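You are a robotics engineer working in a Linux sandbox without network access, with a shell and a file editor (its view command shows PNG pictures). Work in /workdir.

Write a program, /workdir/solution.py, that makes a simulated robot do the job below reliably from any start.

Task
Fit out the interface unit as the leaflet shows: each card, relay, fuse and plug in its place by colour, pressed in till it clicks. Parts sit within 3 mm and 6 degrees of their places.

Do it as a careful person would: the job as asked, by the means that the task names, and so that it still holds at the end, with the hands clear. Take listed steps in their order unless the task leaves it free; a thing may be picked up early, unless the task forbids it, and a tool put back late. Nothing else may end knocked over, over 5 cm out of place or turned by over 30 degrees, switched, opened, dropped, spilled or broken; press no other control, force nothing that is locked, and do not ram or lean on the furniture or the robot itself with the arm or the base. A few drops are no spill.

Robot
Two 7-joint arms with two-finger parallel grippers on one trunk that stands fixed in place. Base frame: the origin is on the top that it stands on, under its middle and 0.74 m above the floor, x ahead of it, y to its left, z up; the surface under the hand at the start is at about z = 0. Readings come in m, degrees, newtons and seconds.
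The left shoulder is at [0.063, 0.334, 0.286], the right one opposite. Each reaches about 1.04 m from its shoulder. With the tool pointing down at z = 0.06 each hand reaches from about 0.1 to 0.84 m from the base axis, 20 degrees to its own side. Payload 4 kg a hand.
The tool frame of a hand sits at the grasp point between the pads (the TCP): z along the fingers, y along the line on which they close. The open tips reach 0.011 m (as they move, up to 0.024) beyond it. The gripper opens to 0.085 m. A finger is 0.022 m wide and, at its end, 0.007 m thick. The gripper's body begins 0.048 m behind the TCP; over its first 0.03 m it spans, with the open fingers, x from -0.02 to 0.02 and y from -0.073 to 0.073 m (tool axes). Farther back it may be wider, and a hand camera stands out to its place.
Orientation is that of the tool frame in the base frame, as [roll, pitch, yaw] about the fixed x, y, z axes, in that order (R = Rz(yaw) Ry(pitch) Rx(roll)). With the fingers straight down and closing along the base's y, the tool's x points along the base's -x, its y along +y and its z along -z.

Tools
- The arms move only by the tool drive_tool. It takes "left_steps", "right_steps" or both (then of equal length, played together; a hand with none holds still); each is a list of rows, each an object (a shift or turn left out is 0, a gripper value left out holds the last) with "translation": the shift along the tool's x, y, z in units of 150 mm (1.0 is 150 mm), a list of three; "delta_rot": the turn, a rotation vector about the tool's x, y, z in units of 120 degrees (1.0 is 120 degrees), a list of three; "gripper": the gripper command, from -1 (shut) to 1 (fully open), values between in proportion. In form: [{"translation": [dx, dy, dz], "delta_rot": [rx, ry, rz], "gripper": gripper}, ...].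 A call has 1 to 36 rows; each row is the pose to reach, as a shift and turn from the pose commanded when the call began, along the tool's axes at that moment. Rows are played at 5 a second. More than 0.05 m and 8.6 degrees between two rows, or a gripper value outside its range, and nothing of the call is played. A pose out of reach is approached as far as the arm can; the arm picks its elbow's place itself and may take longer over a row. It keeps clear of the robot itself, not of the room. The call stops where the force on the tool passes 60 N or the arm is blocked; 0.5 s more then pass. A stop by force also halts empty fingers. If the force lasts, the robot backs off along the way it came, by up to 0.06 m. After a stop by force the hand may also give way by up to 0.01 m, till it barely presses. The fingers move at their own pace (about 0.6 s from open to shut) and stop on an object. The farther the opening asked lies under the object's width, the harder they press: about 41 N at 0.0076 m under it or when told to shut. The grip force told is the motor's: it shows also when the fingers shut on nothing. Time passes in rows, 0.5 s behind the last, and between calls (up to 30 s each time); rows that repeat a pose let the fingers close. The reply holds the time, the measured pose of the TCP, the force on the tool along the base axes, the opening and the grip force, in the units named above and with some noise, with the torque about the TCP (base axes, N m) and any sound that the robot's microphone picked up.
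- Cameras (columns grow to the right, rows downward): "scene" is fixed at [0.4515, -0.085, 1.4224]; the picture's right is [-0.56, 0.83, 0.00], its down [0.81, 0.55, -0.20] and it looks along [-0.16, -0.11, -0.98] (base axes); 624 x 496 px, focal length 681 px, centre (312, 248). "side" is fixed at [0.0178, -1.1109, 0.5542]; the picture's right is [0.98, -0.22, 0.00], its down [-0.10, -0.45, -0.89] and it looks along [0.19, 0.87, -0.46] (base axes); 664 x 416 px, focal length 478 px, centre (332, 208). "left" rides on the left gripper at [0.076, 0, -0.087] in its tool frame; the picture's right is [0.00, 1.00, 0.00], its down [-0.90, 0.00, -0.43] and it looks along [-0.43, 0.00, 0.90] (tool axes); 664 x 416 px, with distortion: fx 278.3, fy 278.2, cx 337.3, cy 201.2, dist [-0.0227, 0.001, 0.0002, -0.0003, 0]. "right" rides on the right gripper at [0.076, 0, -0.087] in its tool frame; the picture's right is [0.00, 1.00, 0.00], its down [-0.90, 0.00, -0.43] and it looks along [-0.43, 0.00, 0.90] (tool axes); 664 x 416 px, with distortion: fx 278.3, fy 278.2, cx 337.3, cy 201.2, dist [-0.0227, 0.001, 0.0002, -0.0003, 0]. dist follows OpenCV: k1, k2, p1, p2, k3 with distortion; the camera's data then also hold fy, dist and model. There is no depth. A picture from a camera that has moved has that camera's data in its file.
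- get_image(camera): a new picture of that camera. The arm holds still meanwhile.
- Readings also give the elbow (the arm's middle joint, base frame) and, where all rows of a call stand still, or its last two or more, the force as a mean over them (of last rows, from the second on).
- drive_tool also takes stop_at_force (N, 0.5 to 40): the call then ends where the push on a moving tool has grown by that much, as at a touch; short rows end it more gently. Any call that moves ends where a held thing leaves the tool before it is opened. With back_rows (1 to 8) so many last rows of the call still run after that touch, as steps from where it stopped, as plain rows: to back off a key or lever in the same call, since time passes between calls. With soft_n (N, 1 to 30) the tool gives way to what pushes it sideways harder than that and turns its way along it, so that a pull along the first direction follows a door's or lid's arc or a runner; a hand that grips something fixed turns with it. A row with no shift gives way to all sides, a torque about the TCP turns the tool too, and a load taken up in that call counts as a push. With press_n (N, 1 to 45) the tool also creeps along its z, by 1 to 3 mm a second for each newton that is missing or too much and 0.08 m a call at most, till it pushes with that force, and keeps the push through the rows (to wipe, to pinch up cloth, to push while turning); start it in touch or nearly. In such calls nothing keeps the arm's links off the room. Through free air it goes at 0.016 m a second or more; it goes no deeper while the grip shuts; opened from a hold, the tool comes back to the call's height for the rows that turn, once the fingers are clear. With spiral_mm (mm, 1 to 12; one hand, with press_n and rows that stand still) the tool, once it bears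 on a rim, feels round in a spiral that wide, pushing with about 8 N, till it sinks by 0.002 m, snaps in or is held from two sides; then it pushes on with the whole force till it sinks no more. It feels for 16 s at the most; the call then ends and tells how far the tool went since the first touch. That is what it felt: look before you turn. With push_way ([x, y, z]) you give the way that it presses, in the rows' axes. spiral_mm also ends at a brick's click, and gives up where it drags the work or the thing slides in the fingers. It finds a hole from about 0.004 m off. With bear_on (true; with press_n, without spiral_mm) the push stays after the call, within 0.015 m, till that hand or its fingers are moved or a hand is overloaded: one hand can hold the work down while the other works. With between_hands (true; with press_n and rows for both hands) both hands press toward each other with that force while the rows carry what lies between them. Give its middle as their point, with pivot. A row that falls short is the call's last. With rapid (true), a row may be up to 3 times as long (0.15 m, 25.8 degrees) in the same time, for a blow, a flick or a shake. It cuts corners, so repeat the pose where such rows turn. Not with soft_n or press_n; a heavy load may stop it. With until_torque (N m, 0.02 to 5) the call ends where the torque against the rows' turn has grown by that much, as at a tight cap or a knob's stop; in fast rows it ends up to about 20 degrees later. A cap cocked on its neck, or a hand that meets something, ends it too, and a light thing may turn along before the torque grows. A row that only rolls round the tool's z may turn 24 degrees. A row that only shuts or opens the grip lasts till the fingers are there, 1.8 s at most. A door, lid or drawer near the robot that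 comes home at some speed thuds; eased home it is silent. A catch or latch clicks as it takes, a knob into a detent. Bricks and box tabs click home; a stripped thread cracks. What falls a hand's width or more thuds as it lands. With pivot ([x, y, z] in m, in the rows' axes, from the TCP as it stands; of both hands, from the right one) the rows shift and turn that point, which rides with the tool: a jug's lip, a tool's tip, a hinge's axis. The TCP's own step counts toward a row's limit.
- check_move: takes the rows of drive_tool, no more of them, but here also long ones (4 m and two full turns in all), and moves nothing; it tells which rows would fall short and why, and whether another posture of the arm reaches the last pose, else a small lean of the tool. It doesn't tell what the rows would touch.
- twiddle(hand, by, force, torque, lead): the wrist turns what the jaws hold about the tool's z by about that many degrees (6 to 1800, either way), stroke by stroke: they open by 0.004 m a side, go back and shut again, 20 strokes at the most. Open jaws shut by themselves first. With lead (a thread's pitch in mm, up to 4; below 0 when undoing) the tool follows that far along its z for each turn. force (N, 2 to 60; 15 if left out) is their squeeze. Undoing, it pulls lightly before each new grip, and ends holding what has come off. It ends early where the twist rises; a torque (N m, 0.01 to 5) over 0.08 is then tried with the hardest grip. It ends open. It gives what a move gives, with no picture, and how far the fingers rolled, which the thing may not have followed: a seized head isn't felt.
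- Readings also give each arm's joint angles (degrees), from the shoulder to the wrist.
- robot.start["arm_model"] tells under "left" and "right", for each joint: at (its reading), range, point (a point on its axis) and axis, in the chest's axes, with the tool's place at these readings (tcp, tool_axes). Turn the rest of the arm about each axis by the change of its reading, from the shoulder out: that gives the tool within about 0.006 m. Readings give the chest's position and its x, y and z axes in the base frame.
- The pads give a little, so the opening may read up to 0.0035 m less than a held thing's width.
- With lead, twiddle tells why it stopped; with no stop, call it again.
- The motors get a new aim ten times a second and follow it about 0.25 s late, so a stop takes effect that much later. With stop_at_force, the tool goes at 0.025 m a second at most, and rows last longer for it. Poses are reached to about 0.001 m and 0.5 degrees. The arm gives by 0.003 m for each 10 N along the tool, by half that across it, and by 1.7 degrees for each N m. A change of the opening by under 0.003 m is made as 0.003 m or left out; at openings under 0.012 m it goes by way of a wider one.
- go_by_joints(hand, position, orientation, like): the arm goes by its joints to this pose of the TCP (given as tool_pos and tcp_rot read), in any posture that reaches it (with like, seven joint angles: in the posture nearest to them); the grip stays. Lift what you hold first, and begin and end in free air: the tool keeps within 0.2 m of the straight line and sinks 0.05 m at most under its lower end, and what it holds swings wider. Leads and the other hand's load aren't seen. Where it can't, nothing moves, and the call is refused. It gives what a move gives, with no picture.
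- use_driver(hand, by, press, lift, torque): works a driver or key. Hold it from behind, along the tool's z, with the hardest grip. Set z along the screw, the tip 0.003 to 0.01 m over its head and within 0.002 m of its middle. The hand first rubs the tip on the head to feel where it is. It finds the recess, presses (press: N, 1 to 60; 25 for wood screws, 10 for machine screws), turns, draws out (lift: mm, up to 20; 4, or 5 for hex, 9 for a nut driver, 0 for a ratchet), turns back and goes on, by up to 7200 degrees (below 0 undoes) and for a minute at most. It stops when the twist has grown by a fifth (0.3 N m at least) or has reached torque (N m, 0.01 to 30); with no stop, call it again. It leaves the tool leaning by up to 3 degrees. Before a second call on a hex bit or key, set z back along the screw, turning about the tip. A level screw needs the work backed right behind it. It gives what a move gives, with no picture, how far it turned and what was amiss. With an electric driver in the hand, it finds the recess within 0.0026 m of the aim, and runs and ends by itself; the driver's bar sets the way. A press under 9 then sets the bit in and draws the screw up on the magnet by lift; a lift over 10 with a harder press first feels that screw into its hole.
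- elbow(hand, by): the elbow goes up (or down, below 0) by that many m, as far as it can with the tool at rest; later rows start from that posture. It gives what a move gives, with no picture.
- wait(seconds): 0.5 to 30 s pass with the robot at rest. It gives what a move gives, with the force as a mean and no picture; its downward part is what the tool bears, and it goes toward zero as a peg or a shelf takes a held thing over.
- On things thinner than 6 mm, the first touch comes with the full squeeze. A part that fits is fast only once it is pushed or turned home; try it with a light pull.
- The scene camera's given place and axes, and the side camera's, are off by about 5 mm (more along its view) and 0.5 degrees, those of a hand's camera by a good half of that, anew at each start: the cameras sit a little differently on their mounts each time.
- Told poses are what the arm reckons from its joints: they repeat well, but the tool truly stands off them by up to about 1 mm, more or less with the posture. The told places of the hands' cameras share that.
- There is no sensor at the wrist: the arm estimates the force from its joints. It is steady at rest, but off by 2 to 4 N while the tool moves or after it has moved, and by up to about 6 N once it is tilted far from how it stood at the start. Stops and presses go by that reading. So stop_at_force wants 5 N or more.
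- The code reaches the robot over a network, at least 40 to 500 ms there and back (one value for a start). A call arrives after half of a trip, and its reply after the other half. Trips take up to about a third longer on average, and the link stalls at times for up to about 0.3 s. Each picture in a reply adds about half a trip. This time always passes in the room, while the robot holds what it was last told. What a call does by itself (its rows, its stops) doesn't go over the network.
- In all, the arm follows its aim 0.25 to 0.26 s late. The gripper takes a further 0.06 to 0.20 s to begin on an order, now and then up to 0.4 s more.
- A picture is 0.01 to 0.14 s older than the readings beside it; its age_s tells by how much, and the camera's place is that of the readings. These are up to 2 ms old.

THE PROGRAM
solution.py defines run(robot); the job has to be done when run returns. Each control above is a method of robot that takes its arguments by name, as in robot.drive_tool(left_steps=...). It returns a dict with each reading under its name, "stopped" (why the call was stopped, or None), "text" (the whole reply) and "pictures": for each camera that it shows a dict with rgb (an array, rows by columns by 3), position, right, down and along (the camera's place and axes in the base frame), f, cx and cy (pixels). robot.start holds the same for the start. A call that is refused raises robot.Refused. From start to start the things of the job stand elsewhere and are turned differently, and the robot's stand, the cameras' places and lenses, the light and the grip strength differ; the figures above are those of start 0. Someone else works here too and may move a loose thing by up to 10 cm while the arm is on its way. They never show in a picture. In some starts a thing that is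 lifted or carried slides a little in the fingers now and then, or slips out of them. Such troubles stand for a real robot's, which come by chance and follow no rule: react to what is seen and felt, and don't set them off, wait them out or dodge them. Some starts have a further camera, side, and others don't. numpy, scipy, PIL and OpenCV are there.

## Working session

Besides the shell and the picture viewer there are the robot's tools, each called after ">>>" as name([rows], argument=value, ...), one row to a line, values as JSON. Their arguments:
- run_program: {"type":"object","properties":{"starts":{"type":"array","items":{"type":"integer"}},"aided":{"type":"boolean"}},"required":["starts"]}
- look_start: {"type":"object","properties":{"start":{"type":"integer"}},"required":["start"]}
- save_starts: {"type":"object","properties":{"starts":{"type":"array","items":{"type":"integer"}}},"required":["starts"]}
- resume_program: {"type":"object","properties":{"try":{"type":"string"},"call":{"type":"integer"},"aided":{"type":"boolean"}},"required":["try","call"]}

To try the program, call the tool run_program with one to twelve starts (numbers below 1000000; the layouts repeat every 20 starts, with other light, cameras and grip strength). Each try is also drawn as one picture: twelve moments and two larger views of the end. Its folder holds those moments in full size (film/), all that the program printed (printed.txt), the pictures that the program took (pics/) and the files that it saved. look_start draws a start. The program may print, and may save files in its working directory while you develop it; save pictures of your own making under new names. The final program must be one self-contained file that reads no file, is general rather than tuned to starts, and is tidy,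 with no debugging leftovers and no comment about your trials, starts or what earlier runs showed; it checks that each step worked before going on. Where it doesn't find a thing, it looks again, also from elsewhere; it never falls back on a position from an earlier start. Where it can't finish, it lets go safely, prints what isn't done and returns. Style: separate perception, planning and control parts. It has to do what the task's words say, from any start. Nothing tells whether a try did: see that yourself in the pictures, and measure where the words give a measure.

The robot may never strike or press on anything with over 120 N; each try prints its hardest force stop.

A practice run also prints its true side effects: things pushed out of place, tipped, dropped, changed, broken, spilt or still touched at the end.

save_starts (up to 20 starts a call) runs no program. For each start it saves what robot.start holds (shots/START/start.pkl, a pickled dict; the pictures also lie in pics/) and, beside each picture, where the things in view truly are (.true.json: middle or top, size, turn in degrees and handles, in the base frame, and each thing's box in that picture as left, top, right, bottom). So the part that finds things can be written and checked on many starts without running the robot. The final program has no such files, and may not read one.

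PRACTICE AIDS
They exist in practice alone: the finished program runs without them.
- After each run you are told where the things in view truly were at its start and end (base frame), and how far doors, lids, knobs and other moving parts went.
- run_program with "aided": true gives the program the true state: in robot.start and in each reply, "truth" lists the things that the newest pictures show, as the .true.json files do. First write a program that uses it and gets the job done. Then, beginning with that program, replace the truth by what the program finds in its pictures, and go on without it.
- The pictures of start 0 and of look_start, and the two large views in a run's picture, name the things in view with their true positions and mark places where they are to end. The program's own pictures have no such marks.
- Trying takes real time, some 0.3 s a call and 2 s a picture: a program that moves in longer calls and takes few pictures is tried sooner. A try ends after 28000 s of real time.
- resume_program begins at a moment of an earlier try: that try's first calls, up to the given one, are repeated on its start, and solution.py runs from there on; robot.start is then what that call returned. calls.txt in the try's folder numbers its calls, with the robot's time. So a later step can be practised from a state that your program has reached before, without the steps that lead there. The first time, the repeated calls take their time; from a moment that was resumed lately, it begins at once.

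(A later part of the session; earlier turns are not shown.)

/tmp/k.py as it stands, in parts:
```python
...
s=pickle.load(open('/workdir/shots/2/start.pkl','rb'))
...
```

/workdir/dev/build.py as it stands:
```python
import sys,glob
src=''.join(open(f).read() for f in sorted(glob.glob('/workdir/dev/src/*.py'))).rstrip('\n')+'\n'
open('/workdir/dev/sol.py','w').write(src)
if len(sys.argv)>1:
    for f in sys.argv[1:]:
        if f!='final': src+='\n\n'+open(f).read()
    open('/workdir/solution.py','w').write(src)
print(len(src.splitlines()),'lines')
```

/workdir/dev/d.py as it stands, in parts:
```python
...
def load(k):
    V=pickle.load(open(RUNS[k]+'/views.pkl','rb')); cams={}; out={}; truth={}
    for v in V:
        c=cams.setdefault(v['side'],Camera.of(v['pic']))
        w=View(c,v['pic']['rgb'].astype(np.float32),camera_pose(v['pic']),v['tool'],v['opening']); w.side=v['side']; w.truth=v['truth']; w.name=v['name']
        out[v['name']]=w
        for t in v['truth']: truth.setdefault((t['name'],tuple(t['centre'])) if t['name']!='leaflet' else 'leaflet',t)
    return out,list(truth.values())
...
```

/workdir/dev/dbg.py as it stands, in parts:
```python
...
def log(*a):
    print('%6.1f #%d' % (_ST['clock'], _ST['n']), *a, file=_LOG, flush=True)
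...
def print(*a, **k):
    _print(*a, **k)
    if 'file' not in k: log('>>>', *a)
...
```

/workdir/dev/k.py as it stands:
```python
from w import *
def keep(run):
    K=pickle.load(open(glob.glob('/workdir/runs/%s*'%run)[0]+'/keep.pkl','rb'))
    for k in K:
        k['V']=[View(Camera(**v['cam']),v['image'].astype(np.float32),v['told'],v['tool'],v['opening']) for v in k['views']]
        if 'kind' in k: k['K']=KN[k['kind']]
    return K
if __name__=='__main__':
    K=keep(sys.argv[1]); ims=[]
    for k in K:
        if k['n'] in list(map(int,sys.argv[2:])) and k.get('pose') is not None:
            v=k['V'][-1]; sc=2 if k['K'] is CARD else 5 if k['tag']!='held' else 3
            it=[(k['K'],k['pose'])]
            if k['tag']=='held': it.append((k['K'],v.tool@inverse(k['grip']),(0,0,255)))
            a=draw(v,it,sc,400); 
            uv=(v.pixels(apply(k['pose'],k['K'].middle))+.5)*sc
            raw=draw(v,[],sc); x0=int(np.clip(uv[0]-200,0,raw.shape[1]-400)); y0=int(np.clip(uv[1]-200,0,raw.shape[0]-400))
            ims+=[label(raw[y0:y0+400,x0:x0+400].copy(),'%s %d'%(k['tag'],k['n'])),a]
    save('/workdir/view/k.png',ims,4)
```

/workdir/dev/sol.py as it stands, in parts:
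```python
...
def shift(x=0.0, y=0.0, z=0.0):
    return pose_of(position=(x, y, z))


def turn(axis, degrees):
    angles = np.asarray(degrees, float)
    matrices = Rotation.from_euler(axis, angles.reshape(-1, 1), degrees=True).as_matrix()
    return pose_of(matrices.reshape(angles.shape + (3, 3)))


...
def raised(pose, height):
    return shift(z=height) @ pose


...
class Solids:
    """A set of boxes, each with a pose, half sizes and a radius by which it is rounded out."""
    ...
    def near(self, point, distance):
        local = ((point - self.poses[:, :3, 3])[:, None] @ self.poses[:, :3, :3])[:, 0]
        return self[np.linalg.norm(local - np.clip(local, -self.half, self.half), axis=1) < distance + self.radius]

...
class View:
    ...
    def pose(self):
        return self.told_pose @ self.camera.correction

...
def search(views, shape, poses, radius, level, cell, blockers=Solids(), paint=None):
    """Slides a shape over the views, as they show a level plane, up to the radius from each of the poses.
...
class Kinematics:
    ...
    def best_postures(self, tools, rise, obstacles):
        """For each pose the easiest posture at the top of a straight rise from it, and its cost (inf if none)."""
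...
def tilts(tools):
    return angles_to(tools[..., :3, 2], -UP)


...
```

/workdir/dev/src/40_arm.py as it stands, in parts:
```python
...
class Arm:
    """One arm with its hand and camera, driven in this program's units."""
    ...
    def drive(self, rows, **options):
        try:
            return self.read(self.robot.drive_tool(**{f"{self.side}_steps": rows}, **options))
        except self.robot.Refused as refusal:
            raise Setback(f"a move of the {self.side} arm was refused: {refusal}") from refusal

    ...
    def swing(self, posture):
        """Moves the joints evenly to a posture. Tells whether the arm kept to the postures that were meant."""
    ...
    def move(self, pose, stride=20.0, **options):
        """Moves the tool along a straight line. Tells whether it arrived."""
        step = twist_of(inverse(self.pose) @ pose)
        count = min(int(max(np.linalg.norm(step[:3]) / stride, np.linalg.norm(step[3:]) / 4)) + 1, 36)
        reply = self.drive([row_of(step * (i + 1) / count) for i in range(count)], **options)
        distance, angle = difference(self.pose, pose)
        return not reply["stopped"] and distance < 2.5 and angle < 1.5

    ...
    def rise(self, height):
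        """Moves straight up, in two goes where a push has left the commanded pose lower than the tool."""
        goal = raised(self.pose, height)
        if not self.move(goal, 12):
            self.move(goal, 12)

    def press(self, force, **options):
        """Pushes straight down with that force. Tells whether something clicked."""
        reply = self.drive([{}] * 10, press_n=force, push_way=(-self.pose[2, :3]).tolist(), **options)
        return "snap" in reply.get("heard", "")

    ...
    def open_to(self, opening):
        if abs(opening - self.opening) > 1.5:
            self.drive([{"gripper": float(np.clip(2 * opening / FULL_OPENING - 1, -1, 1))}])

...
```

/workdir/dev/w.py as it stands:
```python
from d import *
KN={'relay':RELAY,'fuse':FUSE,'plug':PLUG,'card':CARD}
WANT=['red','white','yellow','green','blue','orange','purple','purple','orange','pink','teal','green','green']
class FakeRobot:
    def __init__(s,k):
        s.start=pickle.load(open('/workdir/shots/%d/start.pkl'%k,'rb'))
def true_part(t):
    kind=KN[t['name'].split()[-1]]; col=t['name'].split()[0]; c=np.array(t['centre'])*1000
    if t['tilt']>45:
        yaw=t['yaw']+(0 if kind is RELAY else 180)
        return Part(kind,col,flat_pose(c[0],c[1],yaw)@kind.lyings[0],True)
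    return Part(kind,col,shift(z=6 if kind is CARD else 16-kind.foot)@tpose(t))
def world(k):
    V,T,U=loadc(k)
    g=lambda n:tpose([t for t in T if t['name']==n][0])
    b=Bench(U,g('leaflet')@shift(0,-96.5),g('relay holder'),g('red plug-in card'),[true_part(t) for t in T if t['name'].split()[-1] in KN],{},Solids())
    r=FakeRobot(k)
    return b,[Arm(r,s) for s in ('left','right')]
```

View /workdir/view/a.png

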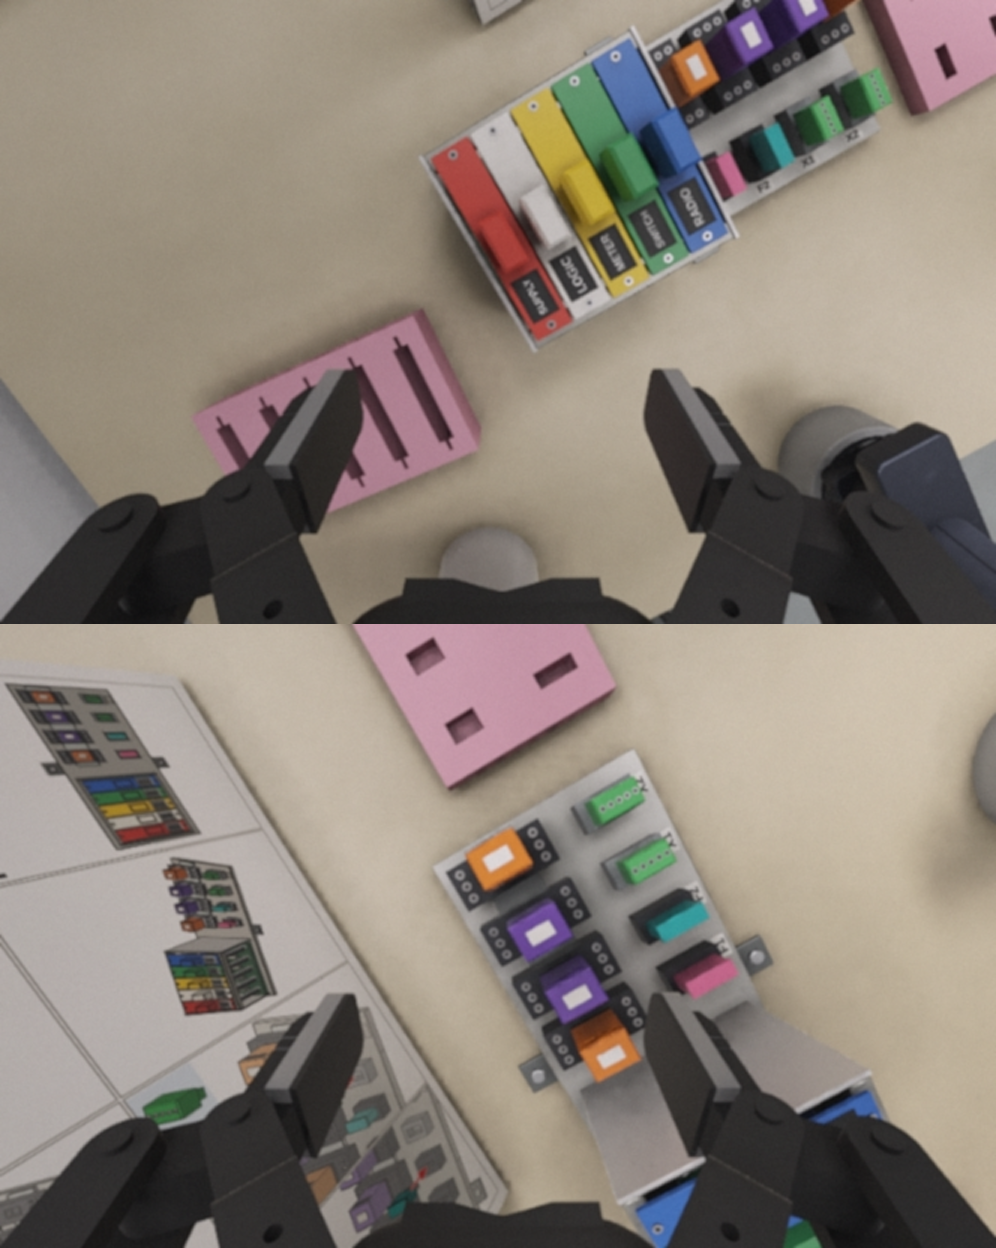

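```bash
cd /workdir && ls shots | head -3; python3 - <<'E'
import json,glob
f=sorted(glob.glob('/workdir/shots/*/pics/*scene.true.json'))[0]
t=json.load(open(f)); 
t=t if isinstance(t,list) else t.get('things',t)
for x in t:
    if 'relay' in x['name'] or 'plug' in x['name'].split()[-1]: print(x)
E
sed -n 200,212p runs/035_start202/calls.txt | cut -c1-250; grep -h " press " runs/03[45]*/log.txt | grep snap | awk '{$1="";$2="";print}' | cut -c1-80 | wc -l
```

```text
0
1
10
{'name': 'orange relay', 'centre': [0.363, -0.489, 0.03], 'size': [0.021, 0.028, 0.044], 'yaw': -86.0, 'tilt': 0, 'foot_top_z': [0.008, 0.052], 'box': [161, 228, 179, 247]}
{'name': 'purple relay', 'centre': [0.357, -0.397, 0.03], 'size': [0.021, 0.028, 0.044], 'yaw': -86.0, 'tilt': 0, 'foot_top_z': [0.008, 0.052], 'box': [199, 250, 216, 269]}
{'name': 'purple relay', 'centre': [0.36, -0.443, 0.03], 'size': [0.021, 0.028, 0.044], 'yaw': -86.0, 'tilt': 0, 'foot_top_z': [0.008, 0.052], 'box': [180, 239, 198, 258]}
{'name': 'orange relay', 'centre': [0.391, -0.653, 0.011], 'size': [0.021, 0.028, 0.044], 'yaw': 77.0, 'tilt': 90, 'foot_top_z': [0.0, 0.021], 'box': [93, 198, 116, 221]}
{'name': 'green terminal plug', 'centre': [0.203, -0.379, 0.008], 'size': [0.015, 0.027, 0.029], 'yaw': 142.0, 'tilt': 90, 'foot_top_z': [0.0, 0.015], 'box': [250, 201, 266, 216]}
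{'name': 'green terminal plug', 'centre': [0.202, -0.488, 0.008], 'size': [0.015, 0.027, 0.029], 'yaw': 117.0, 'tilt': 90, 'foot_top_z': [0.0, 0.015], 'box': [209, 173, 224, 187]}
{'name': 'relay holder', 'centre': [0.33, -0.468, 0.008], 'size': [0.19, 0.12, 0.016], 'yaw': -86.0, 'tilt': 0, 'foot_top_z': [0.0, 0.016], 'box': [136, 187, 242, 279]}
200 530.0 s go_by_joints
201 534.7 s go_by_joints
202 535.1 s get_image
203 537.2 s drive_tool
204 538.7 s drive_tool
205 539.8 s drive_tool
206 542.8 s drive_tool
207 550.0 s drive_tool
208 551.3 s drive_tool
209 553.5 s drive_tool
210 555.2 s drive_tool
211 559.0 s go_by_joints
212 562.6 s go_by_joints
143
```

```bash
cd /workdir && python3 - <<'E'
import re,glob
rows=[]
for d in sorted(glob.glob('runs/03[145]*')):
    cur=None
    for l in open(d+'/log.txt'):
        m=re.search(r'== socket \d+ (\w+ \w+) .*w (\d+) tilt (\d+)/(\d+)',l)
        if m: cur=[d[5:],m.group(1),int(m.group(2)),int(m.group(4)),[]]
        m=re.search(r'press ([\d.]+) (\d?) *\[(.*?)\] F \[(.*?)\] w [\d.]+ (\w+)',l)
        if m and cur:
            cur[4].append('%s%s[%s]'%(m.group(1)[:2],'s' if m.group(2) else '',' '.join(m.group(3).split())))
            if m.group(5)=='snap': rows.append(cur+[m.group(4)]); cur=None
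for k in ('relay','fuse','plug'):
    print(k)
    for r in sorted((r for r in rows if r[1].endswith(k) and r[3]>5),key=lambda r:r[3]): print('  ',r[0][4:],r[2],r[3],*r[4],'F',r[5])
E
```

```text
relay
   start110 28 35 18[0.8 -0.3 -10.6] F -1.2, -3.9, 18.3
   start111 28 35 18[0.1 0.8 -9.1] F -2.3, -3.8, 17.1
   start152 28 35 18[0.2 -0.5 -10.1] F -4.9, 3.1, 18.2
   start206 28 35 18[0. 0.2 -1.3] 36s[9. -5.8 0.5] 36s[-3.3 -0.8 -0.1] 45s[-6.9 0.6 -15.2] F 0.5, -0.3, 2.7
   start109 28 40 18[0.9 -0.2 -10.1] F -2.3, -0.2, 15.6
   start113 28 40 18[1.1 -0.7 -8.7] F -0.6, -2.1, 16.8
   start109 28 45 18[0. 0.2 -9.8] F -2.9, -2.6, 16.8
   start109 28 45 18[0. 0.4 -9.7] F -2.0, -4.8, 19.2
   start111 28 45 18[-0.1 -0.4 -5.8] 36[0.3 0.2 -4.1] F -1.1, -10.2, 34.8
   start118 28 45 18[0.3 -0.8 -11.4] F -4.8, -5.7, 18.2
   start200 28 45 18[0.1 -0.6 -0.3] 36s[-1.2 -1.5 -7.6] F 1.4, 1.2, 0.3
   start201 28 45 18[-0.1 -0.3 -2.8] 36s[-0.2 -2.5 -8.1] F 1.1, 0.1, 1.0
   start201 28 45 18[0.1 0.6 -9.5] F 0.2, 1.1, 13.8
   start203 28 45 18[0.7 -0.5 -9.5] F -0.9, -1.3, 18.5
   start204 28 45 18[0.1 -0.3 -10.2] F -1.7, -0.2, 16.4
   start204 28 45 18[-0.2 0.2 -9.9] F -1.6, 1.7, 19.5
   start206 28 45 18[-0.1 0. -1.4] 36s[-1.7 -2.3 -8.5] F 0.2, -0.5, 1.8
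   start209 28 45 18[0.3 0.1 -9.4] F -1.7, 2.5, 17.2
   start209 28 45 18[0.8 0.3 -9.3] F -0.4, -4.6, 17.9
   start111 28 50 18[0.3 0.6 -6.1] 36[-0.2 -0.3 -3.8] F -2.1, 2.6, 34.1
   start112 28 50 18[0.2 -0.9 -9.] F -4.0, -4.6, 13.2
   start118 28 50 18[-0.2 -1.3 -8.9] F -1.9, -5.6, 18.4
   start118 28 50 18[0.8 -0.7 -9.6] F -0.9, 1.2, 17.8
   start152 28 50 18[0.4 -0.1 -9.7] F -3.5, -0.1, 18.1
   start203 28 50 18[0.7 0.3 -9.8] F 0.8, -1.4, 18.3
   start204 28 50 18[0.2 -0.1 -9.6] F -1.3, 1.6, 17.8
   start205 28 50 18[0.5 -0.1 -9.6] F 1.7, 1.5, 19.5
   start207 28 50 18[0.6 0.4 -10.] F -1.0, -0.3, 12.9
   start207 28 50 18[0. -0.9 -9.2] F 1.0, -0.6, 10.2
   start209 28 50 18[0. -0.2 -9.3] F -1.6, -7.4, 19.0
   start110 28 55 18[-1.1 -0.2 -5.8] 36[0.4 -0.2 -3.7] F -4.8, 1.6, 35.6
   start112 28 55 18[-1.3 -0.8 -9.3] F -2.4, -5.3, 18.4
   start115 28 55 18[0. -1.4 -5.6] 36[-0.1 -0.5 -4.2] F -0.7, -8.8, 35.2
   start116 28 55 18[0.7 -1.1 -1.6] 36s[-1.3 -0.5 -8.1] F -1.6, 1.1, 4.1
   start116 28 55 18[-0.3 -0.3 -0.8] 36s[-1. -3.1 -8.6] F -0.9, 2.5, 3.2
   start116 28 55 18[0.7 -0.2 -4.5] 36[-0.5 0.1 -4.3] F -1.0, -5.3, 34.8
   start117 28 55 18[0.3 -1. -9.6] F 3.5, -6.1, 19.1
   start152 28 55 18[0.1 -1.4 -9.] F -2.6, -3.7, 16.7
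   start202 28 55 18[0.4 -0.8 -2.8] 36s[0.4 -4.6 -7.3] F 1.0, -0.7, 2.6
   start203 28 55 18[0.6 0.7 -9.9] F -2.1, -1.0, 16.5
   start205 28 55 18[-0.1 0.1 -10.1] F 0.1, 2.8, 16.7
   start205 28 55 18[0.1 0. -10.] F 1.0, -4.2, 17.9
   start206 28 55 18[-0.3 -0.8 -9.7] F -0.7, -5.9, 18.9
   start208 28 55 18[0.2 -0.2 -6.1] F -3.3, -11.1, 17.7
fuse
   start109 11 10 18[0.8 -0.2 -11.3] F -2.8, -3.6, 18.0
   start205 30 10 18[0.5 0.1 -12.] F 0.5, 4.7, 17.3
   start206 30 15 18[0.6 -0.4 -11.6] F 0.7, 2.6, 13.9
   start113 30 20 18[-0.5 -0.4 -11.2] F -1.7, -1.3, 14.8
   start200 11 20 18[-0.4 0.4 -11.3] F -1.5, 0.2, 17.9
   start207 11 20 18[0.1 -0.3 -11.7] F 0.2, -1.4, 15.0
   start110 30 30 18[0.5 -0.2 -11.4] F -0.7, 1.0, 18.7
   start201 30 30 18[0. -0.7 -11.9] F -1.3, 1.8, 17.7
   start202 30 30 18[0.4 0.7 -1.7] 36s[0. -2.8 -13.9] F 0.2, 0.0, 0.9
   start110 30 35 18[0.7 -1. -11.4] F -0.1, 2.0, 18.2
   start112 30 40 18[-0.5 0. -10.8] F -3.1, -2.1, 17.3
   start113 30 40 18[-0.4 -0.8 -12.4] F -3.4, -4.3, 16.3
   start116 30 40 18[-0.4 -0.2 -7.5] 36[0.1 -0.2 -9.9] F 2.1, -3.0, 31.8
   start117 30 40 18[0.5 -0.4 -11.8] F 1.3, 2.1, 11.1
   start117 30 40 18[0.4 -0.8 -12.3] F -0.8, 1.5, 18.8
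   start118 30 40 18[0.7 -0.3 -12.] F 0.0, -0.5, 16.2
   start152 30 40 18[-0.4 -0.3 -11.6] F 0.3, -1.1, 17.2
   start202 30 40 18[0.1 0.2 -12.3] F 0.5, 0.7, 18.3
   start203 30 40 18[-0.2 -1.3 -11.9] F 0.7, -4.3, 17.1
   start203 30 40 18[0.1 -1.1 -11.6] F 0.5, -2.4, 17.8
   start109 30 45 18[0.6 0.2 -11.2] F -1.9, -5.3, 19.5
   start111 30 45 18[0.5 0.3 -11.] F 0.0, -5.3, 17.6
   start115 30 45 18[0.7 -1.5 -11.6] F -1.2, 1.5, 18.9
   start208 30 45 18[0. -0.1 -10.4] F -0.7, -4.1, 18.9
   start209 30 45 18[0.4 -0.3 -10.] F -2.0, -7.8, 17.9
   start111 30 50 18[0.3 -0.4 -11.] F 2.7, 0.4, 15.0
   start116 30 50 18[-0.4 0.5 -10.5] F -1.1, -1.4, 11.3
   start200 30 50 18[-0.5 -0.8 -12.2] F 0.9, 1.0, 8.1
   start204 30 50 18[0.5 -0.3 -10.7] F 0.0, -4.7, 19.0
   start207 30 50 18[-0.3 -0.5 -0.5] 36s[2.2 -0.8 -14.7] F 0.9, 1.4, 3.2
   start208 30 50 18[0.3 0.5 -10.5] F 0.8, 0.0, 9.6
plug
   start109 15 10 18[0.8 -0.5 -10.1] F -1.6, -6.1, 18.8
   start209 15 10 18[-0.4 1.3 -2.2] 36s[0.3 -0.7 -8.] F 0.1, -0.6, 2.2
   start116 15 15 18[1.2 0.1 -6.2] 36[-0.2 -0.1 -3.9] F -2.3, -1.9, 36.9
   start116 15 15 18[0.4 -1.1 -10.4] F -0.4, 0.0, 16.3
   start207 15 15 18[0.6 0. -10.6] F -0.2, -0.3, 17.1
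   start208 15 15 18[-0.1 0.8 -10.5] F -2.0, -0.7, 16.7
   start207 15 20 18[1.2 -0.3 -9.9] F -0.6, -3.1, 17.4
   start111 27 35 18[-0.2 -1.5 -9.6] F -0.1, -0.7, 17.0
   start115 27 35 18[0. -0.4 -10.5] F -1.4, 4.6, 15.0
   start117 27 35 18[0.9 -1.2 -10.5] F -0.1, 1.7, 18.7
   start201 27 35 18[0.9 0.2 -9.7] F -2.3, 1.6, 17.8
   start109 27 40 18[0.4 -1.2 -12.] F -1.9, -2.3, 16.8
   start110 27 40 18[-0.3 0.3 -10.9] F -1.8, 4.2, 15.3
   start202 27 40 18[0.1 -0.7 -11.7] F -1.9, -1.1, 14.4
   start203 27 40 18[0.6 -0.1 -10.9] F -1.4, -1.6, 17.7
   start204 27 40 18[-0.3 -0.2 -12.2] F -1.0, 1.6, 16.9
   start206 27 40 18[-0.1 -0.6 -10.6] F -2.0, 2.1, 10.0
   start209 27 40 18[0.1 -0.6 -11.] F -2.0, 0.8, 16.6
   start113 27 45 18[-0.2 -0.1 -9.4] F -2.1, -2.8, 15.7
   start118 27 45 18[0.4 -0.4 -9.8] F -1.7, 2.3, 16.4
   start200 27 45 18[0. -1. -10.7] F 3.0, 1.8, 13.7
   start203 27 50 18[0.3 -1.3 -10.4] F -1.5, -2.9, 18.0
   start208 27 50 18[0.3 -0.5 -11.8] F -1.9, -2.6, 19.7
   start200 27 55 18[0. -0.6 -9.7] F 3.2, -1.7, 16.7
```

```bash
cd /workdir && cat > dev/x4.py <<'E'
def show(robot, tag, cam='right'):
    r = robot.get_image(camera=cam)
    for t in r['truth']:
        if t['name'].split()[-1] in ('relay', 'fuse', 'plug') and abs(t['centre'][0] - 0.32) < 0.05 and t['centre'][1] > -0.13:
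            print(tag, t['name'], t['centre'], t['yaw'], t['tilt'], t['foot_top_z'])
def run(robot):
    import pickle
    st = pickle.load(open('/workdir/shots/2/start.pkl', 'rb'))
    start = dict(st); start.update({k: v for k, v in robot.start.items() if k not in ('pictures',)})
    class R:
        def __getattr__(s, n): return getattr(robot, n)
    r = R(); r.start = start
    arm = Arm(r, 'right')
    print(arm.pose[:3, 3], tilts(arm.pose))
    show(robot, 'before', 'scene')
    arm.rise(60)
    arm.open_to(0)
    top = shift(354, -122, 68 + 24) @ turn('z', 90) @ turn('x', 180)
    post, costs = arm.kinematics.best_postures(np.array([top, top @ turn('z', 180)]), 50, Solids())
    i = np.abs(post - arm.posture).max(1).argmin()
    top = top @ turn('z', 180 * i)
    arm.swing(post[i])
    arm.move(raised(top, 10))
    print(arm.pose[:3, 3])
    for f in (15, 30):
        print(arm.press(f), arm.pose[:3, 3])
        arm.rise(20); arm.rise(40)
        show(robot, 'after %d' % f)
        arm.move(raised(top, 6))
E
python3 dev/build.py dev/x4.py
```

```text
2021 lines
```

>>> resume_program(try="035_start202", call=209, aided=true)

```text
start 202: the program ran to its end; ended at 585 s after 18 calls; force stops 0; side effects: none; picture: runs/036_start202/film.png
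truly, at the start (base frame, m): red plug-in card middle [0.258, 0.354, 0.067], turned -96.0 degrees; white plug-in card middle [0.25, 0.275, 0.067], turned -96.0 degrees; yellow plug-in card middle [0.267, 0.434, 0.067], turned -96.0 degrees; green plug-in card middle [0.254, 0.314, 0.067], turned -96.0 degrees; blue plug-in card middle [0.262, 0.394, 0.067], turned -96.0 degrees; orange relay middle [0.332, -0.299, 0.03], turned -90.0 degrees; purple relay middle [0.332, -0.207, 0.03], turned -90.0 degrees; purple relay middle [0.332, -0.253, 0.03], turned -90.0 degrees; orange relay middle [0.428, -0.26, 0.011], turned 60.0 degrees; pink fuse middle [0.205, -0.428, 0.005], turned 40.0 degrees; teal fuse middle [0.203, -0.238, 0.005], turned 1.0 degrees; green terminal plug middle [0.268, -0.207, 0.022], turned -90.0 degrees; green terminal plug middle [0.14, -0.247, 0.008], turned 10.0 degrees; leaflet middle [0.569, -0.119, 0.133], turned -90.0 degrees; relay holder middle [0.3, -0.276, 0.008], turned -90.0 degrees; card holder middle [0.258, 0.356, 0.02], turned -96.0 degrees
truly, at the end (base frame, m): red plug-in card middle [0.32, 0.161, 0.077], turned -90.0 degrees; white plug-in card middle [0.32, 0.136, 0.077], turned -90.0 degrees; yellow plug-in card middle [0.32, 0.11, 0.077], turned -90.0 degrees; green plug-in card middle [0.32, 0.085, 0.077], turned -90.0 degrees; blue plug-in card middle [0.32, 0.059, 0.077], turned -90.0 degrees; orange relay middle [0.354, -0.002, 0.047], turned -90.0 degrees; purple relay middle [0.354, -0.042, 0.047], turned -90.0 degrees; purple relay middle [0.354, -0.082, 0.047], turned -90.0 degrees; orange relay middle [0.354, -0.122, 0.047], turned -90.0 degrees; pink fuse middle [0.205, -0.428, 0.005], turned 40.0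 degrees; teal fuse middle [0.203, -0.238, 0.005], turned 1.0 degrees; green terminal plug middle [0.268, -0.207, 0.022], turned -90.0 degrees; green terminal plug middle [0.14, -0.247, 0.008], turned 10.0 degrees; relay holder middle [0.3, -0.276, 0.008], turned -90.0 degrees; leaflet middle [0.569, -0.119, 0.133], turned -90.0 degrees
[ 353.3 -154.2  127.8] 54.70747578516733
before orange relay [0.354, -0.002, 0.047] -90.0 0 [0.025, 0.069]
before purple relay [0.354, -0.042, 0.047] -90.0 0 [0.025, 0.069]
before purple relay [0.354, -0.082, 0.047] -90.0 0 [0.025, 0.069]
before orange relay [0.354, -0.124, 0.048] -90.0 6 [0.025, 0.071]
[ 354.3 -121.8  101.5]
False [ 353.7 -118.8   92.7]
after 15 orange relay [0.354, -0.002, 0.047] -90.0 0 [0.025, 0.069]
after 15 purple relay [0.354, -0.042, 0.047] -90.0 0 [0.025, 0.069]
after 15 purple relay [0.354, -0.082, 0.047] -90.0 0 [0.025, 0.069]
after 15 orange relay [0.354, -0.122, 0.047] -90.0 1 [0.025, 0.069]
False [ 353.4 -120.9   92.5]
after 30 orange relay [0.354, -0.002, 0.047] -90.0 0 [0.025, 0.069]
after 30 purple relay [0.354, -0.042, 0.047] -90.0 0 [0.025, 0.069]
after 30 purple relay [0.354, -0.082, 0.047] -90.0 0 [0.025, 0.069]
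after 30 orange relay [0.354, -0.122, 0.047] -90.0 0 [0.025, 0.069]
```

```bash
cd /workdir && awk '$1>540 && $1<930' runs/035_start203/log.txt | grep -vE "locate|spots|holder|rack|move short" | cut -c1-190; echo; awk '$1>455 && $1<560' runs/035_start204/log.txt | grep -vE "locate|spots|holder|rack|move short" | cut -c1-190; echo; grep -B6 -A4 "9\.  *-5.8" runs/035_start206/log.txt | cut -c1-190
```

```text
 549.6 #226 held orange relay sup 0.57 agr 0.80 seen 0.76 moved [ 0.3 -0.5  0.1  0.   0.2 -0. ] truth None
 549.6 #226  sight [ 0.  -0.1  0.2]
 556.4 #230   press 18.0  [-0.3 -0.1 -9.2] F [-1.7, 2.2, 18.4] w 28.0 snap 
 560.7 #233 == socket 6 purple relay  left  cost 0.3 grip 0.1 w 28 tilt 0/0 cam+0.0 [353.9 158.3] cpu 93
 566.5 #235 refit purple relay sup 0.75 agr 0.69 seen 0.98 moved [ 0.7 -0.1 -0.  -0.   0.1 -0.4] truth None
 575.7 #241 held purple relay sup 0.58 agr 0.87 seen 0.74 moved [-0.9 -0.1  2.5 -0.  -0.3  0. ] truth None
 575.7 #241  sight [-0.  -0.   0.3]
 582.6 #245   press 18.0  [ 0.1  0.  -4.4] F [-3.6, 1.4, 18.3] w 28.0 None 
 585.3 #246   press 36.0  [0.2 0.  0. ] F [-6.8, 3.7, 35.6] w 28.0 None 
 587.9 #247   press 36.0  [ 0.1 -0.1 -0.1] F [-6.8, 3.6, 35.6] w 28.0 None 
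 590.6 #248   press 45.0  [-0.1  2.9 -9.5] F [-5.2, 8.7, 40.0] w 28.0 None 
 593.6 #251 held purple relay sup 0.33 agr 0.92 seen 0.74 moved [-0.1  0.3 -0.  -0.  -0.1  0. ] truth None
 593.6 #251  sight [-0.1 -0.1  0.2]
 600.2 #255   press 18.0  [  0.3  -0.3 -13.3] F [-1.6, 2.8, 18.6] w 28.0 None 
 602.9 #256   press 36.0  [ 0.   0.1 -0.1] F [-4.2, 4.8, 33.6] w 28.0 None 
 605.6 #257   press 36.0  [0. 0. 0.] F [-4.6, 5.1, 36.0] w 28.0 None 
 608.3 #258   press 45.0  [ 0.1  0.  -4.2] F [-7.1, 5.5, 45.3] w 28.0 None 
 611.4 #261 held purple relay sup 0.38 agr 0.84 seen 0.74 moved [-0.5  0.   1.2 -0.  -0.2  0. ] truth None
 611.4 #261  sight [-0.   0.   0.2]
 617.9 #265   press 18.0  [  0.4   0.1 -19.3] F [-2.0, 0.9, 19.2] w 28.0 None 
 620.6 #266   press 36.0  [0.1 0.2 0. ] F [-5.0, 3.4, 36.6] w 28.0 None 
 623.3 #267   press 36.0  [ 0.   0.1 -0.1] F [-5.0, 3.4, 36.8] w 28.0 None 
 626.0 #268   press 45.0  [0.  0.1 0. ] F [-6.2, 4.6, 44.2] w 28.0 None 
 629.1 #270 >>> Setback: the purple relay does not click into its socket.
 696.1 #293 identify orange relay 2 [ 326.6 -208.6] ['0.67/0.91', '0.33/0.87'] None
 706.4 #297 identify purple relay 2 [393.3 -25.9] ['0.60/0.99', '0.17/0.89'] None
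 717.1 #302 identify pink fuse 2 [ 140.7 -199. ] ['0.61/0.83'] None
 728.4 #307 identify teal fuse 2 [132.3 -19. ] ['0.70/0.92'] None
 733.9 #309 identify green plug 2 [180.7 100.9] ['0.57/0.93', '0.31/0.92', '0.30/0.87'] None
 739.9 #311 identify green plug 2 [ 99.  -93.8] ['0.61/0.82', '0.36/0.80', '0.34/0.82'] None
 744.0 #313 identify purple relay 2 [318.2 -43.6] [] []
 752.0 #316 identify purple relay 3 [318.2 -43.6] [] []
 752.0 #316 stray purple relay 3 [318.2 -43.6  27.8] ['0.68/0.91', '0.39/0.97', '0.46/0.77'] (None, 89)
 752.0 #316 SURVEYED missing []
 752.0 #316 == socket 6 purple relay STRAY left  cost 3.0 grip 1.8 w 28 tilt 39/50 cam-0.8 [353.9 158.3] cpu 135
 765.2 #319 refit purple relay sup 0.80 agr 0.98 seen 1.00 moved [ 0.   0.1  0.3  0.3  0.  -0. ] truth None
 780.5 #327 held purple relay sup 0.87 agr 0.99 seen 0.72 moved [ 1.  -0.2  0.7  0.   0.  -0. ] truth None
 780.5 #327  sight [ 0.3 -0.2  0.3]
 787.1 #331   press 18.0  [ 0.7  0.3 -9.8] F [0.8, -1.4, 18.3] w 28.0 snap 
 791.7 #334 == socket 7 purple relay loose left  cost 2.8 grip 1.7 w 28 tilt 40/50 cam-0.8 [353.8 118.3] cpu 137
 801.0 #336 refit purple relay sup 0.84 agr 0.99 seen 1.00 moved [ 0.   0.1  0.4 -0.1  0.  -0. ] truth None
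 809.7 #342 >>> Setback: the fingers did not close properly on the purple relay.
 869.7 #363 identify orange relay 2 [ 326.6 -205.6] ['0.72/0.93', '0.25/0.86'] None
 874.4 #365 identify purple relay 2 [ 420. -107.] ['0.70/0.96', '0.29/0.85', '0.16/0.76'] None
 886.5 #371 identify pink fuse 2 [ 137.7 -196. ] ['0.67/0.85'] None
 901.8 #376 identify teal fuse 2 [132.3 -16. ] ['0.56/0.91'] None
 921.7 #384 identify green plug 2 [180.7 100.9] ['0.57/0.92', '0.35/0.90', '0.35/0.87'] None
 928.1 #387 identify green plug 2 [ 99.  -93.8] ['0.59/0.95', '0.32/0.90', '0.29/0.91'] None
 928.1 #387 SURVEYED missing []
 928.1 #387 == socket 7 purple relay loose left  cost 3.1 grip 1.7 w 28 tilt 35/55 cam+0.8 [353.8 118.3] cpu 167

 458.5 #212   press 18.0  [-0.2  0.2 -9.9] F [-1.6, 1.7, 19.5] w 28.0 snap 
 462.6 #215 == socket 8 orange relay loose left  cost 2.7 grip 1.7 w 28 tilt 40/50 cam-0.8 [354.   77.8] cpu 59
 470.5 #218 refit orange relay sup 0.87 agr 0.97 seen 1.00 moved [ 0.   1.2  0.1 -0.1 -0.   0. ] truth None
 478.8 #224 >>> Setback: the fingers did not close properly on the orange relay.
 544.1 #247 identify orange relay 2 [ 386. -146.] ['0.63/0.97', '0.16/0.87', '0.11/0.86'] None
 555.3 #252 identify pink fuse 2 [ 224.  -155.7] ['0.63/0.90'] None

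 651.5 #256   press 36.0 3 [-1.5 -1.7 -8.4] F [-0.7, -0.9, 0.8] w 28.2 snap : it sank and bears again, or is held from two sides; the commanded pose is now 
 654.3 #258 == socket 7 purple relay loose right  cost 3.7 grip 1.7 w 28 tilt 55/35 cam-0.6 [304.5  67.4] cpu 128
 673.2 #261 refit purple relay sup 0.73 agr 0.98 seen 1.00 moved [0.1 0.1 0.5 0.2 0.  0. ] truth None
 691.5 #268 held purple relay sup 0.53 agr 0.97 seen 0.72 moved [-0.3 -0.2 -0.1  0.  -0.1 -0. ] truth None
 691.5 #268  sight [ 0.  -0.7  0.3]
 697.8 #272   press 18.0  [ 0.   0.2 -1.3] F [-1.5, -5.0, 17.7] w 28.2 None 
 705.6 #273   press 36.0 3 [ 9.  -5.8  0.5] F [-2.6, -1.1, 7.0] w 28.2 None 
 722.4 #274   press 36.0 3 [-3.3 -0.8 -0.1] F [1.2, -5.3, 8.9] w 28.2 None 
 739.9 #275   press 45.0 5 [ -6.9   0.6 -15.2] F [0.5, -0.3, 2.7] w 28.2 snap : it sank and bears again, or is held from two sides; the commanded pose is now 
 742.9 #277 == socket 8 orange relay loose right  cost 6.8 grip 1.7 w 28 tilt 35/55 cam-0.8 [304.4  27.4] cpu 132
 755.4 #281 refit orange relay sup 0.87 agr 0.97 seen 1.00 moved [ 0.1 -0.4  0.7  0.5  0.   0. ] truth None
```

```bash
cd /workdir && cat > dev/xlib.py <<'E'
def resumed(robot, side):
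    import pickle
    st = pickle.load(open('/workdir/shots/2/start.pkl', 'rb'))
    start = dict(st); start.update({k: v for k, v in robot.start.items() if k not in ('pictures',)})
    class R:
        def __getattr__(s, n): return getattr(robot, n)
    r = R(); r.start = start
    return Arm(r, side)
def show(robot, tag, name, cam, near):
    r = robot.get_image(camera=cam)
    for t in r['truth']:
        if name in t['name'] and np.linalg.norm(np.array(t['centre'][:2]) * 1000 - near[:2]) < 35:
            print(tag, t['name'], t['centre'], t['yaw'], t['tilt'], t['foot_top_z'])
E
cat > dev/x4.py <<'E'
def run(robot):
    arm = resumed(robot, 'left')
    print(arm.pose[:3, 3], tilts(arm.pose))
    show(robot, 'before', 'relay', 'left', arm.pose[:3, 3])
    print(arm.press(36, spiral_mm=3), arm.pose[:3, 3])
    show(robot, 'after', 'relay', 'left', arm.pose[:3, 3])
E
python3 dev/build.py dev/xlib.py dev/x4.py; python3 dev/k.py 035_start203 241 251; grep -B4 -A1 -E "press 18.0 .* -(5\.[0-9]|4\.[0-9]|6\.[0-9])\]" runs/031_start11[156]/log.txt | grep -E "press|socket" | cut -c1-150;  grep -h -A8 "== socket [0-4] " runs/03[145]*/log.txt | grep press | awk '{print $4,($5~/^[0-9]$/?"spiral":"plain"),($0~/snap/?"snap":"-")}' | sort | uniq -c
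```

```text
2013 lines
runs/031_start111/log.txt- 183.9 #65 == socket 0 red card  left  cost 1.6 grip 1.0 w 30 tilt 0/0 cam-0.0 [320.4 260.2] cpu 36
runs/031_start111/log.txt: 218.9 #79   press 18.0  [ 0.5  0.2 -5.3] F [0.1, 2.2, 13.4] w 30.0 None 
runs/031_start111/log.txt- 221.8 #80   press 36.0  [-0.1 -0.2 -4.8] F [-3.3, 4.4, 35.1] w 30.0 snap 
runs/031_start111/log.txt- 226.6 #83 == socket 1 white card  left  cost 1.9 grip 1.0 w 30 tilt 1/0 cam-0.0 [320.4 234.8] cpu 38
runs/031_start111/log.txt: 254.8 #97   press 18.0  [ 0.1  0.  -6.2] F [-1.4, 3.7, 17.2] w 30.0 None 
runs/031_start111/log.txt- 257.7 #98   press 36.0  [-0.3  0.  -4.7] F [-6.6, 3.9, 34.8] w 30.0 snap 
runs/031_start111/log.txt- 262.6 #101 == socket 2 yellow card  left  cost 1.5 grip 1.0 w 30 tilt 1/0 cam-0.0 [320.3 209.4] cpu 39
runs/031_start111/log.txt: 294.4 #115   press 18.0  [ 0.4  0.2 -5.8] F [0.7, 1.5, 17.5] w 30.0 None 
runs/031_start111/log.txt- 297.3 #116   press 36.0  [-0.7 -0.4 -4.1] F [-5.2, 3.8, 34.0] w 30.0 snap 
runs/031_start111/log.txt- 302.9 #119 == socket 3 green card  left  cost 1.7 grip 1.0 w 30 tilt 1/0 cam+0.0 [320.2 184. ] cpu 41
runs/031_start111/log.txt: 342.0 #133   press 18.0  [ 0.8 -0.2 -6.2] F [-0.8, -0.6, 16.9] w 30.0 None 
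runs/031_start111/log.txt- 344.8 #134   press 36.0  [ 0.  -0.6 -4.4] F [-5.1, 2.1, 34.6] w 30.0 snap 
runs/031_start111/log.txt- 350.1 #137 == socket 4 blue card  left  cost 1.5 grip 1.0 w 30 tilt 1/0 cam-0.0 [320.1 158.6] cpu 42
runs/031_start111/log.txt: 384.5 #151   press 18.0  [ 0.5  0.  -4.6] F [-1.6, 2.8, 17.2] w 30.0 None 
runs/031_start111/log.txt- 387.3 #152   press 36.0  [-0.3  0.1 -4.6] F [-4.7, 4.0, 35.4] w 30.0 snap 
runs/031_start111/log.txt- 429.9 #172 == socket 6 purple relay loose left  cost 2.8 grip 1.7 w 28 tilt 40/50 cam-0.8 [353.7  57.2] cpu 48
runs/031_start111/log.txt: 465.7 #185   press 18.0  [ 0.3  0.6 -6.1] F [1.0, 2.8, 17.9] w 28.0 None 
runs/031_start111/log.txt- 468.5 #186   press 36.0  [-0.2 -0.3 -3.8] F [-2.1, 2.6, 34.1] w 28.0 snap 
runs/031_start111/log.txt- 473.4 #189 == socket 7 purple relay loose right  cost 3.5 grip 1.7 w 28 tilt 45/45 cam-0.7 [353.5  17.2] cpu 49
runs/031_start111/log.txt: 520.7 #208   press 18.0  [-0.1 -0.4 -5.8] F [-0.2, -5.0, 17.3] w 28.0 None 
runs/031_start111/log.txt- 523.5 #209   press 36.0  [ 0.3  0.2 -4.1] F [-1.1, -10.2, 34.8] w 28.0 snap 
runs/031_start115/log.txt- 327.6 #118 == socket 3 green card  left  cost 1.8 grip 1.0 w 30 tilt 1/0 cam+0.0 [319.3  84.2] cpu 34
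runs/031_start115/log.txt: 369.5 #131   press 18.0  [-0.1 -0.4 -6.4] F [0.1, 0.7, 17.5] w 30.0 None 
runs/031_start115/log.txt- 372.5 #132   press 36.0  [ 0.5 -0.1 -4.1] F [-3.8, 4.5, 36.1] w 30.0 snap 
runs/031_start115/log.txt: 599.2 #221   press 18.0  [ 0.  -1.4 -5.6] F [-0.6, -5.0, 17.0] w 28.0 None 
runs/031_start115/log.txt- 602.3 #222   press 36.0  [-0.1 -0.5 -4.2] F [-0.7, -8.8, 35.2] w 28.0 snap 
runs/031_start116/log.txt- 225.2 #83 == socket 1 white card  right  cost 1.1 grip 1.0 w 30 tilt 1/0 cam-0.0 [321.2 -64.9] cpu 33
runs/031_start116/log.txt: 251.4 #97   press 18.0  [ 0.   0.  -6.3] F [-5.5, -0.4, 14.9] w 30.0 None 
runs/031_start116/log.txt- 254.1 #98   press 36.0  [-0.5  1.1 -4.7] F [-8.9, -5.1, 34.8] w 30.0 snap 
runs/031_start116/log.txt- 293.6 #118 == socket 3 green card  right  cost 1.2 grip 1.0 w 30 tilt 1/0 cam-0.0 [ 321.  -115.7] cpu 36
runs/031_start116/log.txt: 320.4 #132   press 18.0  [ 0.6  0.  -6.9] F [-3.4, -1.2, 16.3] w 30.0 None 
runs/031_start116/log.txt- 323.2 #133   press 36.0  [-0.1  0.6 -4.5] F [-6.7, -6.7, 35.6] w 30.0 snap 
runs/031_start116/log.txt- 473.5 #203 == socket 8 orange relay loose right  cost 4.1 grip 1.7 w 28 tilt 35/55 cam+0.8 [ 354.  -322.4] cpu 45
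runs/031_start116/log.txt: 504.6 #218   press 18.0  [ 0.7 -0.2 -4.5] F [-1.3, -3.7, 17.8] w 28.0 None 
runs/031_start116/log.txt- 507.3 #219   press 36.0  [-0.5  0.1 -4.3] F [-1.0, -5.3, 34.8] w 28.0 snap 
runs/031_start116/log.txt- 600.9 #260 == socket 11 green plug  right  cost 1.3 grip 0.9 w 15 tilt 14/15 cam-0.3 [ 280.2 -282.1] cpu 52
runs/031_start116/log.txt: 628.9 #274   press 18.0  [ 1.2  0.1 -6.2] F [-1.1, -1.3, 17.3] w 14.7 None 
runs/031_start116/log.txt- 631.6 #275   press 36.0  [-0.2 -0.1 -3.9] F [-2.3, -1.9, 36.9] w 14.7 snap 
     91 18.0 plain -
     10 18.0 plain snap
      2 36.0 plain -
     79 36.0 plain snap
      6 36.0 spiral snap
```

>>> resume_program(try="035_start203", call=245, aided=true)

```text
start 203: the program ran to its end; ended at 589 s after 3 calls; force stops 0; side effects: if relay2 is still touched; picture: runs/037_start203/film.png
truly, at the start (base frame, m): red plug-in card middle [0.355, 0.546, 0.067], turned -86.0 degrees; white plug-in card middle [0.361, 0.466, 0.067], turned -86.0 degrees; yellow plug-in card middle [0.35, 0.626, 0.067], turned -86.0 degrees; green plug-in card middle [0.358, 0.506, 0.067], turned -86.0 degrees; blue plug-in card middle [0.352, 0.586, 0.067], turned -86.0 degrees; orange relay middle [0.332, -0.113, 0.03], turned -90.0 degrees; purple relay middle [0.399, -0.02, 0.011], turned -149.0 degrees; purple relay middle [0.332, -0.067, 0.03], turned -90.0 degrees; orange relay middle [0.337, -0.203, 0.011], turned 158.0 degrees; pink fuse middle [0.131, -0.204, 0.005], turned -148.0 degrees; teal fuse middle [0.131, -0.017, 0.005], turned -50.0 degrees; green terminal plug middle [0.181, 0.101, 0.008], turned -177.0 degrees; green terminal plug middle [0.101, -0.095, 0.008],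 turned 137.0 degrees; card holder middle [0.355, 0.548, 0.02], turned -86.0 degrees; leaflet middle [0.581, -0.003, 0.133], turned -91.0 degrees; relay holder middle [0.3, -0.09, 0.008], turned -90.0 degrees
truly, at the end (base frame, m): red plug-in card middle [0.32, 0.361, 0.077], turned -90.0 degrees; white plug-in card middle [0.32, 0.335, 0.077], turned -90.0 degrees; yellow plug-in card middle [0.32, 0.31, 0.077], turned -90.0 degrees; green plug-in card middle [0.32, 0.285, 0.077], turned -90.0 degrees; blue plug-in card middle [0.32, 0.259, 0.077], turned -90.0 degrees; orange relay middle [0.354, 0.198, 0.047], turned -90.0 degrees; purple relay middle [0.399, -0.02, 0.011], turned -149.0 degrees; purple relay middle [0.354, 0.158, 0.047], turned -90.0 degrees; orange relay middle [0.337, -0.203, 0.011], turned 158.0 degrees; pink fuse middle [0.131, -0.204, 0.005], turned -148.0 degrees; teal fuse middle [0.131, -0.017, 0.005], turned -50.0 degrees; green terminal plug middle [0.181, 0.101, 0.008], turned -177.0 degrees; green terminal plug middle [0.101, -0.095, 0.008], turned 137.0 degrees; relay holder middle [0.3, -0.09, 0.008], turned -90.0 degrees; leaflet middle [0.581, -0.003, 0.133], turned -91.0 degrees; card holder middle [0.355, 0.548, 0.02], turned -86.0 degrees
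[353.3 157.4  81.4] 0.7071064340097192
before purple relay [0.354, 0.157, 0.055] -90.0 1 [0.033, 0.077]
True [353.3 158.4  73.4]
after purple relay [0.354, 0.158, 0.047] -90.0 0 [0.025, 0.069]
```

View /workdir/view/k.png

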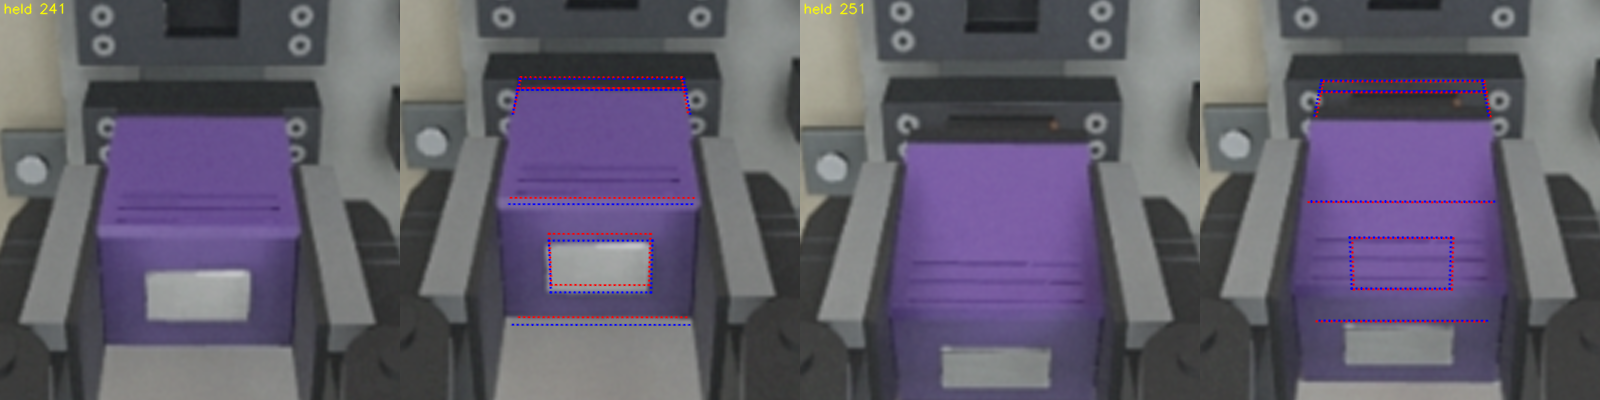

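```bash
cd /workdir && cat > dev/x4.py <<'E'
def run(robot):
    side = min(('left', 'right'), key=lambda s: robot.start[s + '_tool_pos'][2])
    arm = resumed(robot, side)
    print(side, arm.pose[:3, 3], tilts(arm.pose))
    show(robot, 'before', '', side, arm.pose[:3, 3])
    r = arm.drive([{}] * 10, press_n=36, spiral_mm=3, push_way=(-arm.pose[2, :3]).tolist())
    print(r.get('heard'), r['stopped'], arm.pose[:3, 3], r['clock'] - robot.start['clock'])
    show(robot, 'after', '', side, arm.pose[:3, 3])
E
python3 dev/build.py dev/xlib.py dev/x4.py
```

```text
2015 lines
```

>>> resume_program(try="031_start111", call=151, aided=true)

```text
start 111: the program ran to its end; ended at 394 s after 3 calls; force stops 0; side effects: if blue is still touched; picture: runs/038_start111/film.png
truly, at the start (base frame, m): red plug-in card middle [0.291, 0.438, 0.067], turned -95.0 degrees; white plug-in card middle [0.283, 0.359, 0.067], turned -95.0 degrees; yellow plug-in card middle [0.298, 0.518, 0.067], turned -95.0 degrees; green plug-in card middle [0.287, 0.398, 0.067], turned -95.0 degrees; blue plug-in card middle [0.294, 0.478, 0.067], turned -95.0 degrees; orange relay middle [0.332, -0.213, 0.03], turned -90.0 degrees; purple relay middle [0.431, -0.127, 0.011], turned -98.0 degrees; purple relay middle [0.403, -0.189, 0.011], turned -155.0 degrees; orange relay middle [0.312, -0.348, 0.011], turned -3.0 degrees; pink fuse middle [0.096, -0.24, 0.005], turned -142.0 degrees; teal fuse middle [0.193, -0.234, 0.005], turned -41.0 degrees; green terminal plug middle [0.084, -0.105, 0.008], turned -177.0 degrees; green terminal plug middle [0.268, -0.213, 0.022], turned -90.0 degrees; relay holder middle [0.3, -0.19, 0.008], turned -90.0 degrees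; card holder middle [0.291, 0.44, 0.02], turned -95.0 degrees; leaflet middle [0.606, -0.003, 0.133], turned -93.0 degrees
truly, at the end (base frame, m): red plug-in card middle [0.32, 0.261, 0.077], turned -90.0 degrees; white plug-in card middle [0.32, 0.235, 0.077], turned -90.0 degrees; yellow plug-in card middle [0.32, 0.21, 0.077], turned -90.0 degrees; green plug-in card middle [0.32, 0.184, 0.077], turned -90.0 degrees; blue plug-in card middle [0.32, 0.159, 0.077], turned -90.0 degrees; orange relay middle [0.332, -0.213, 0.03], turned -90.0 degrees; purple relay middle [0.431, -0.127, 0.011], turned -98.0 degrees; purple relay middle [0.403, -0.189, 0.011], turned -155.0 degrees; orange relay middle [0.312, -0.348, 0.011], turned -3.0 degrees; pink fuse middle [0.096, -0.24, 0.005], turned -142.0 degrees; teal fuse middle [0.193, -0.234, 0.005], turned -41.0 degrees; green terminal plug middle [0.084, -0.105, 0.008], turned -177.0 degrees; green terminal plug middle [0.268, -0.213, 0.022], turned -90.0 degrees; card holder middle [0.29, 0.44, 0.02], turned -95.0 degrees; leaflet middle [0.606, -0.003, 0.133], turned -93.0 degrees; relay holder middle [0.3, -0.19, 0.008], turned -90.0 degrees
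left [320.5 155.1 149.8] 0.6082759579518873
before green plug-in card [0.32, 0.184, 0.077] -90.0 0 [0.016, 0.137]
before blue plug-in card [0.32, 0.159, 0.081] -90.0 0 [0.02, 0.142]
snap stopped in row 10 (left hand): it sank and bears again, or is held from two sides; the commanded pose is now the measured one [319.6 156.  144.4] 8.800000000000011
after green plug-in card [0.32, 0.184, 0.077] -90.0 0 [0.016, 0.137]
after blue plug-in card [0.32, 0.159, 0.077] -90.0 0 [0.016, 0.137]
```

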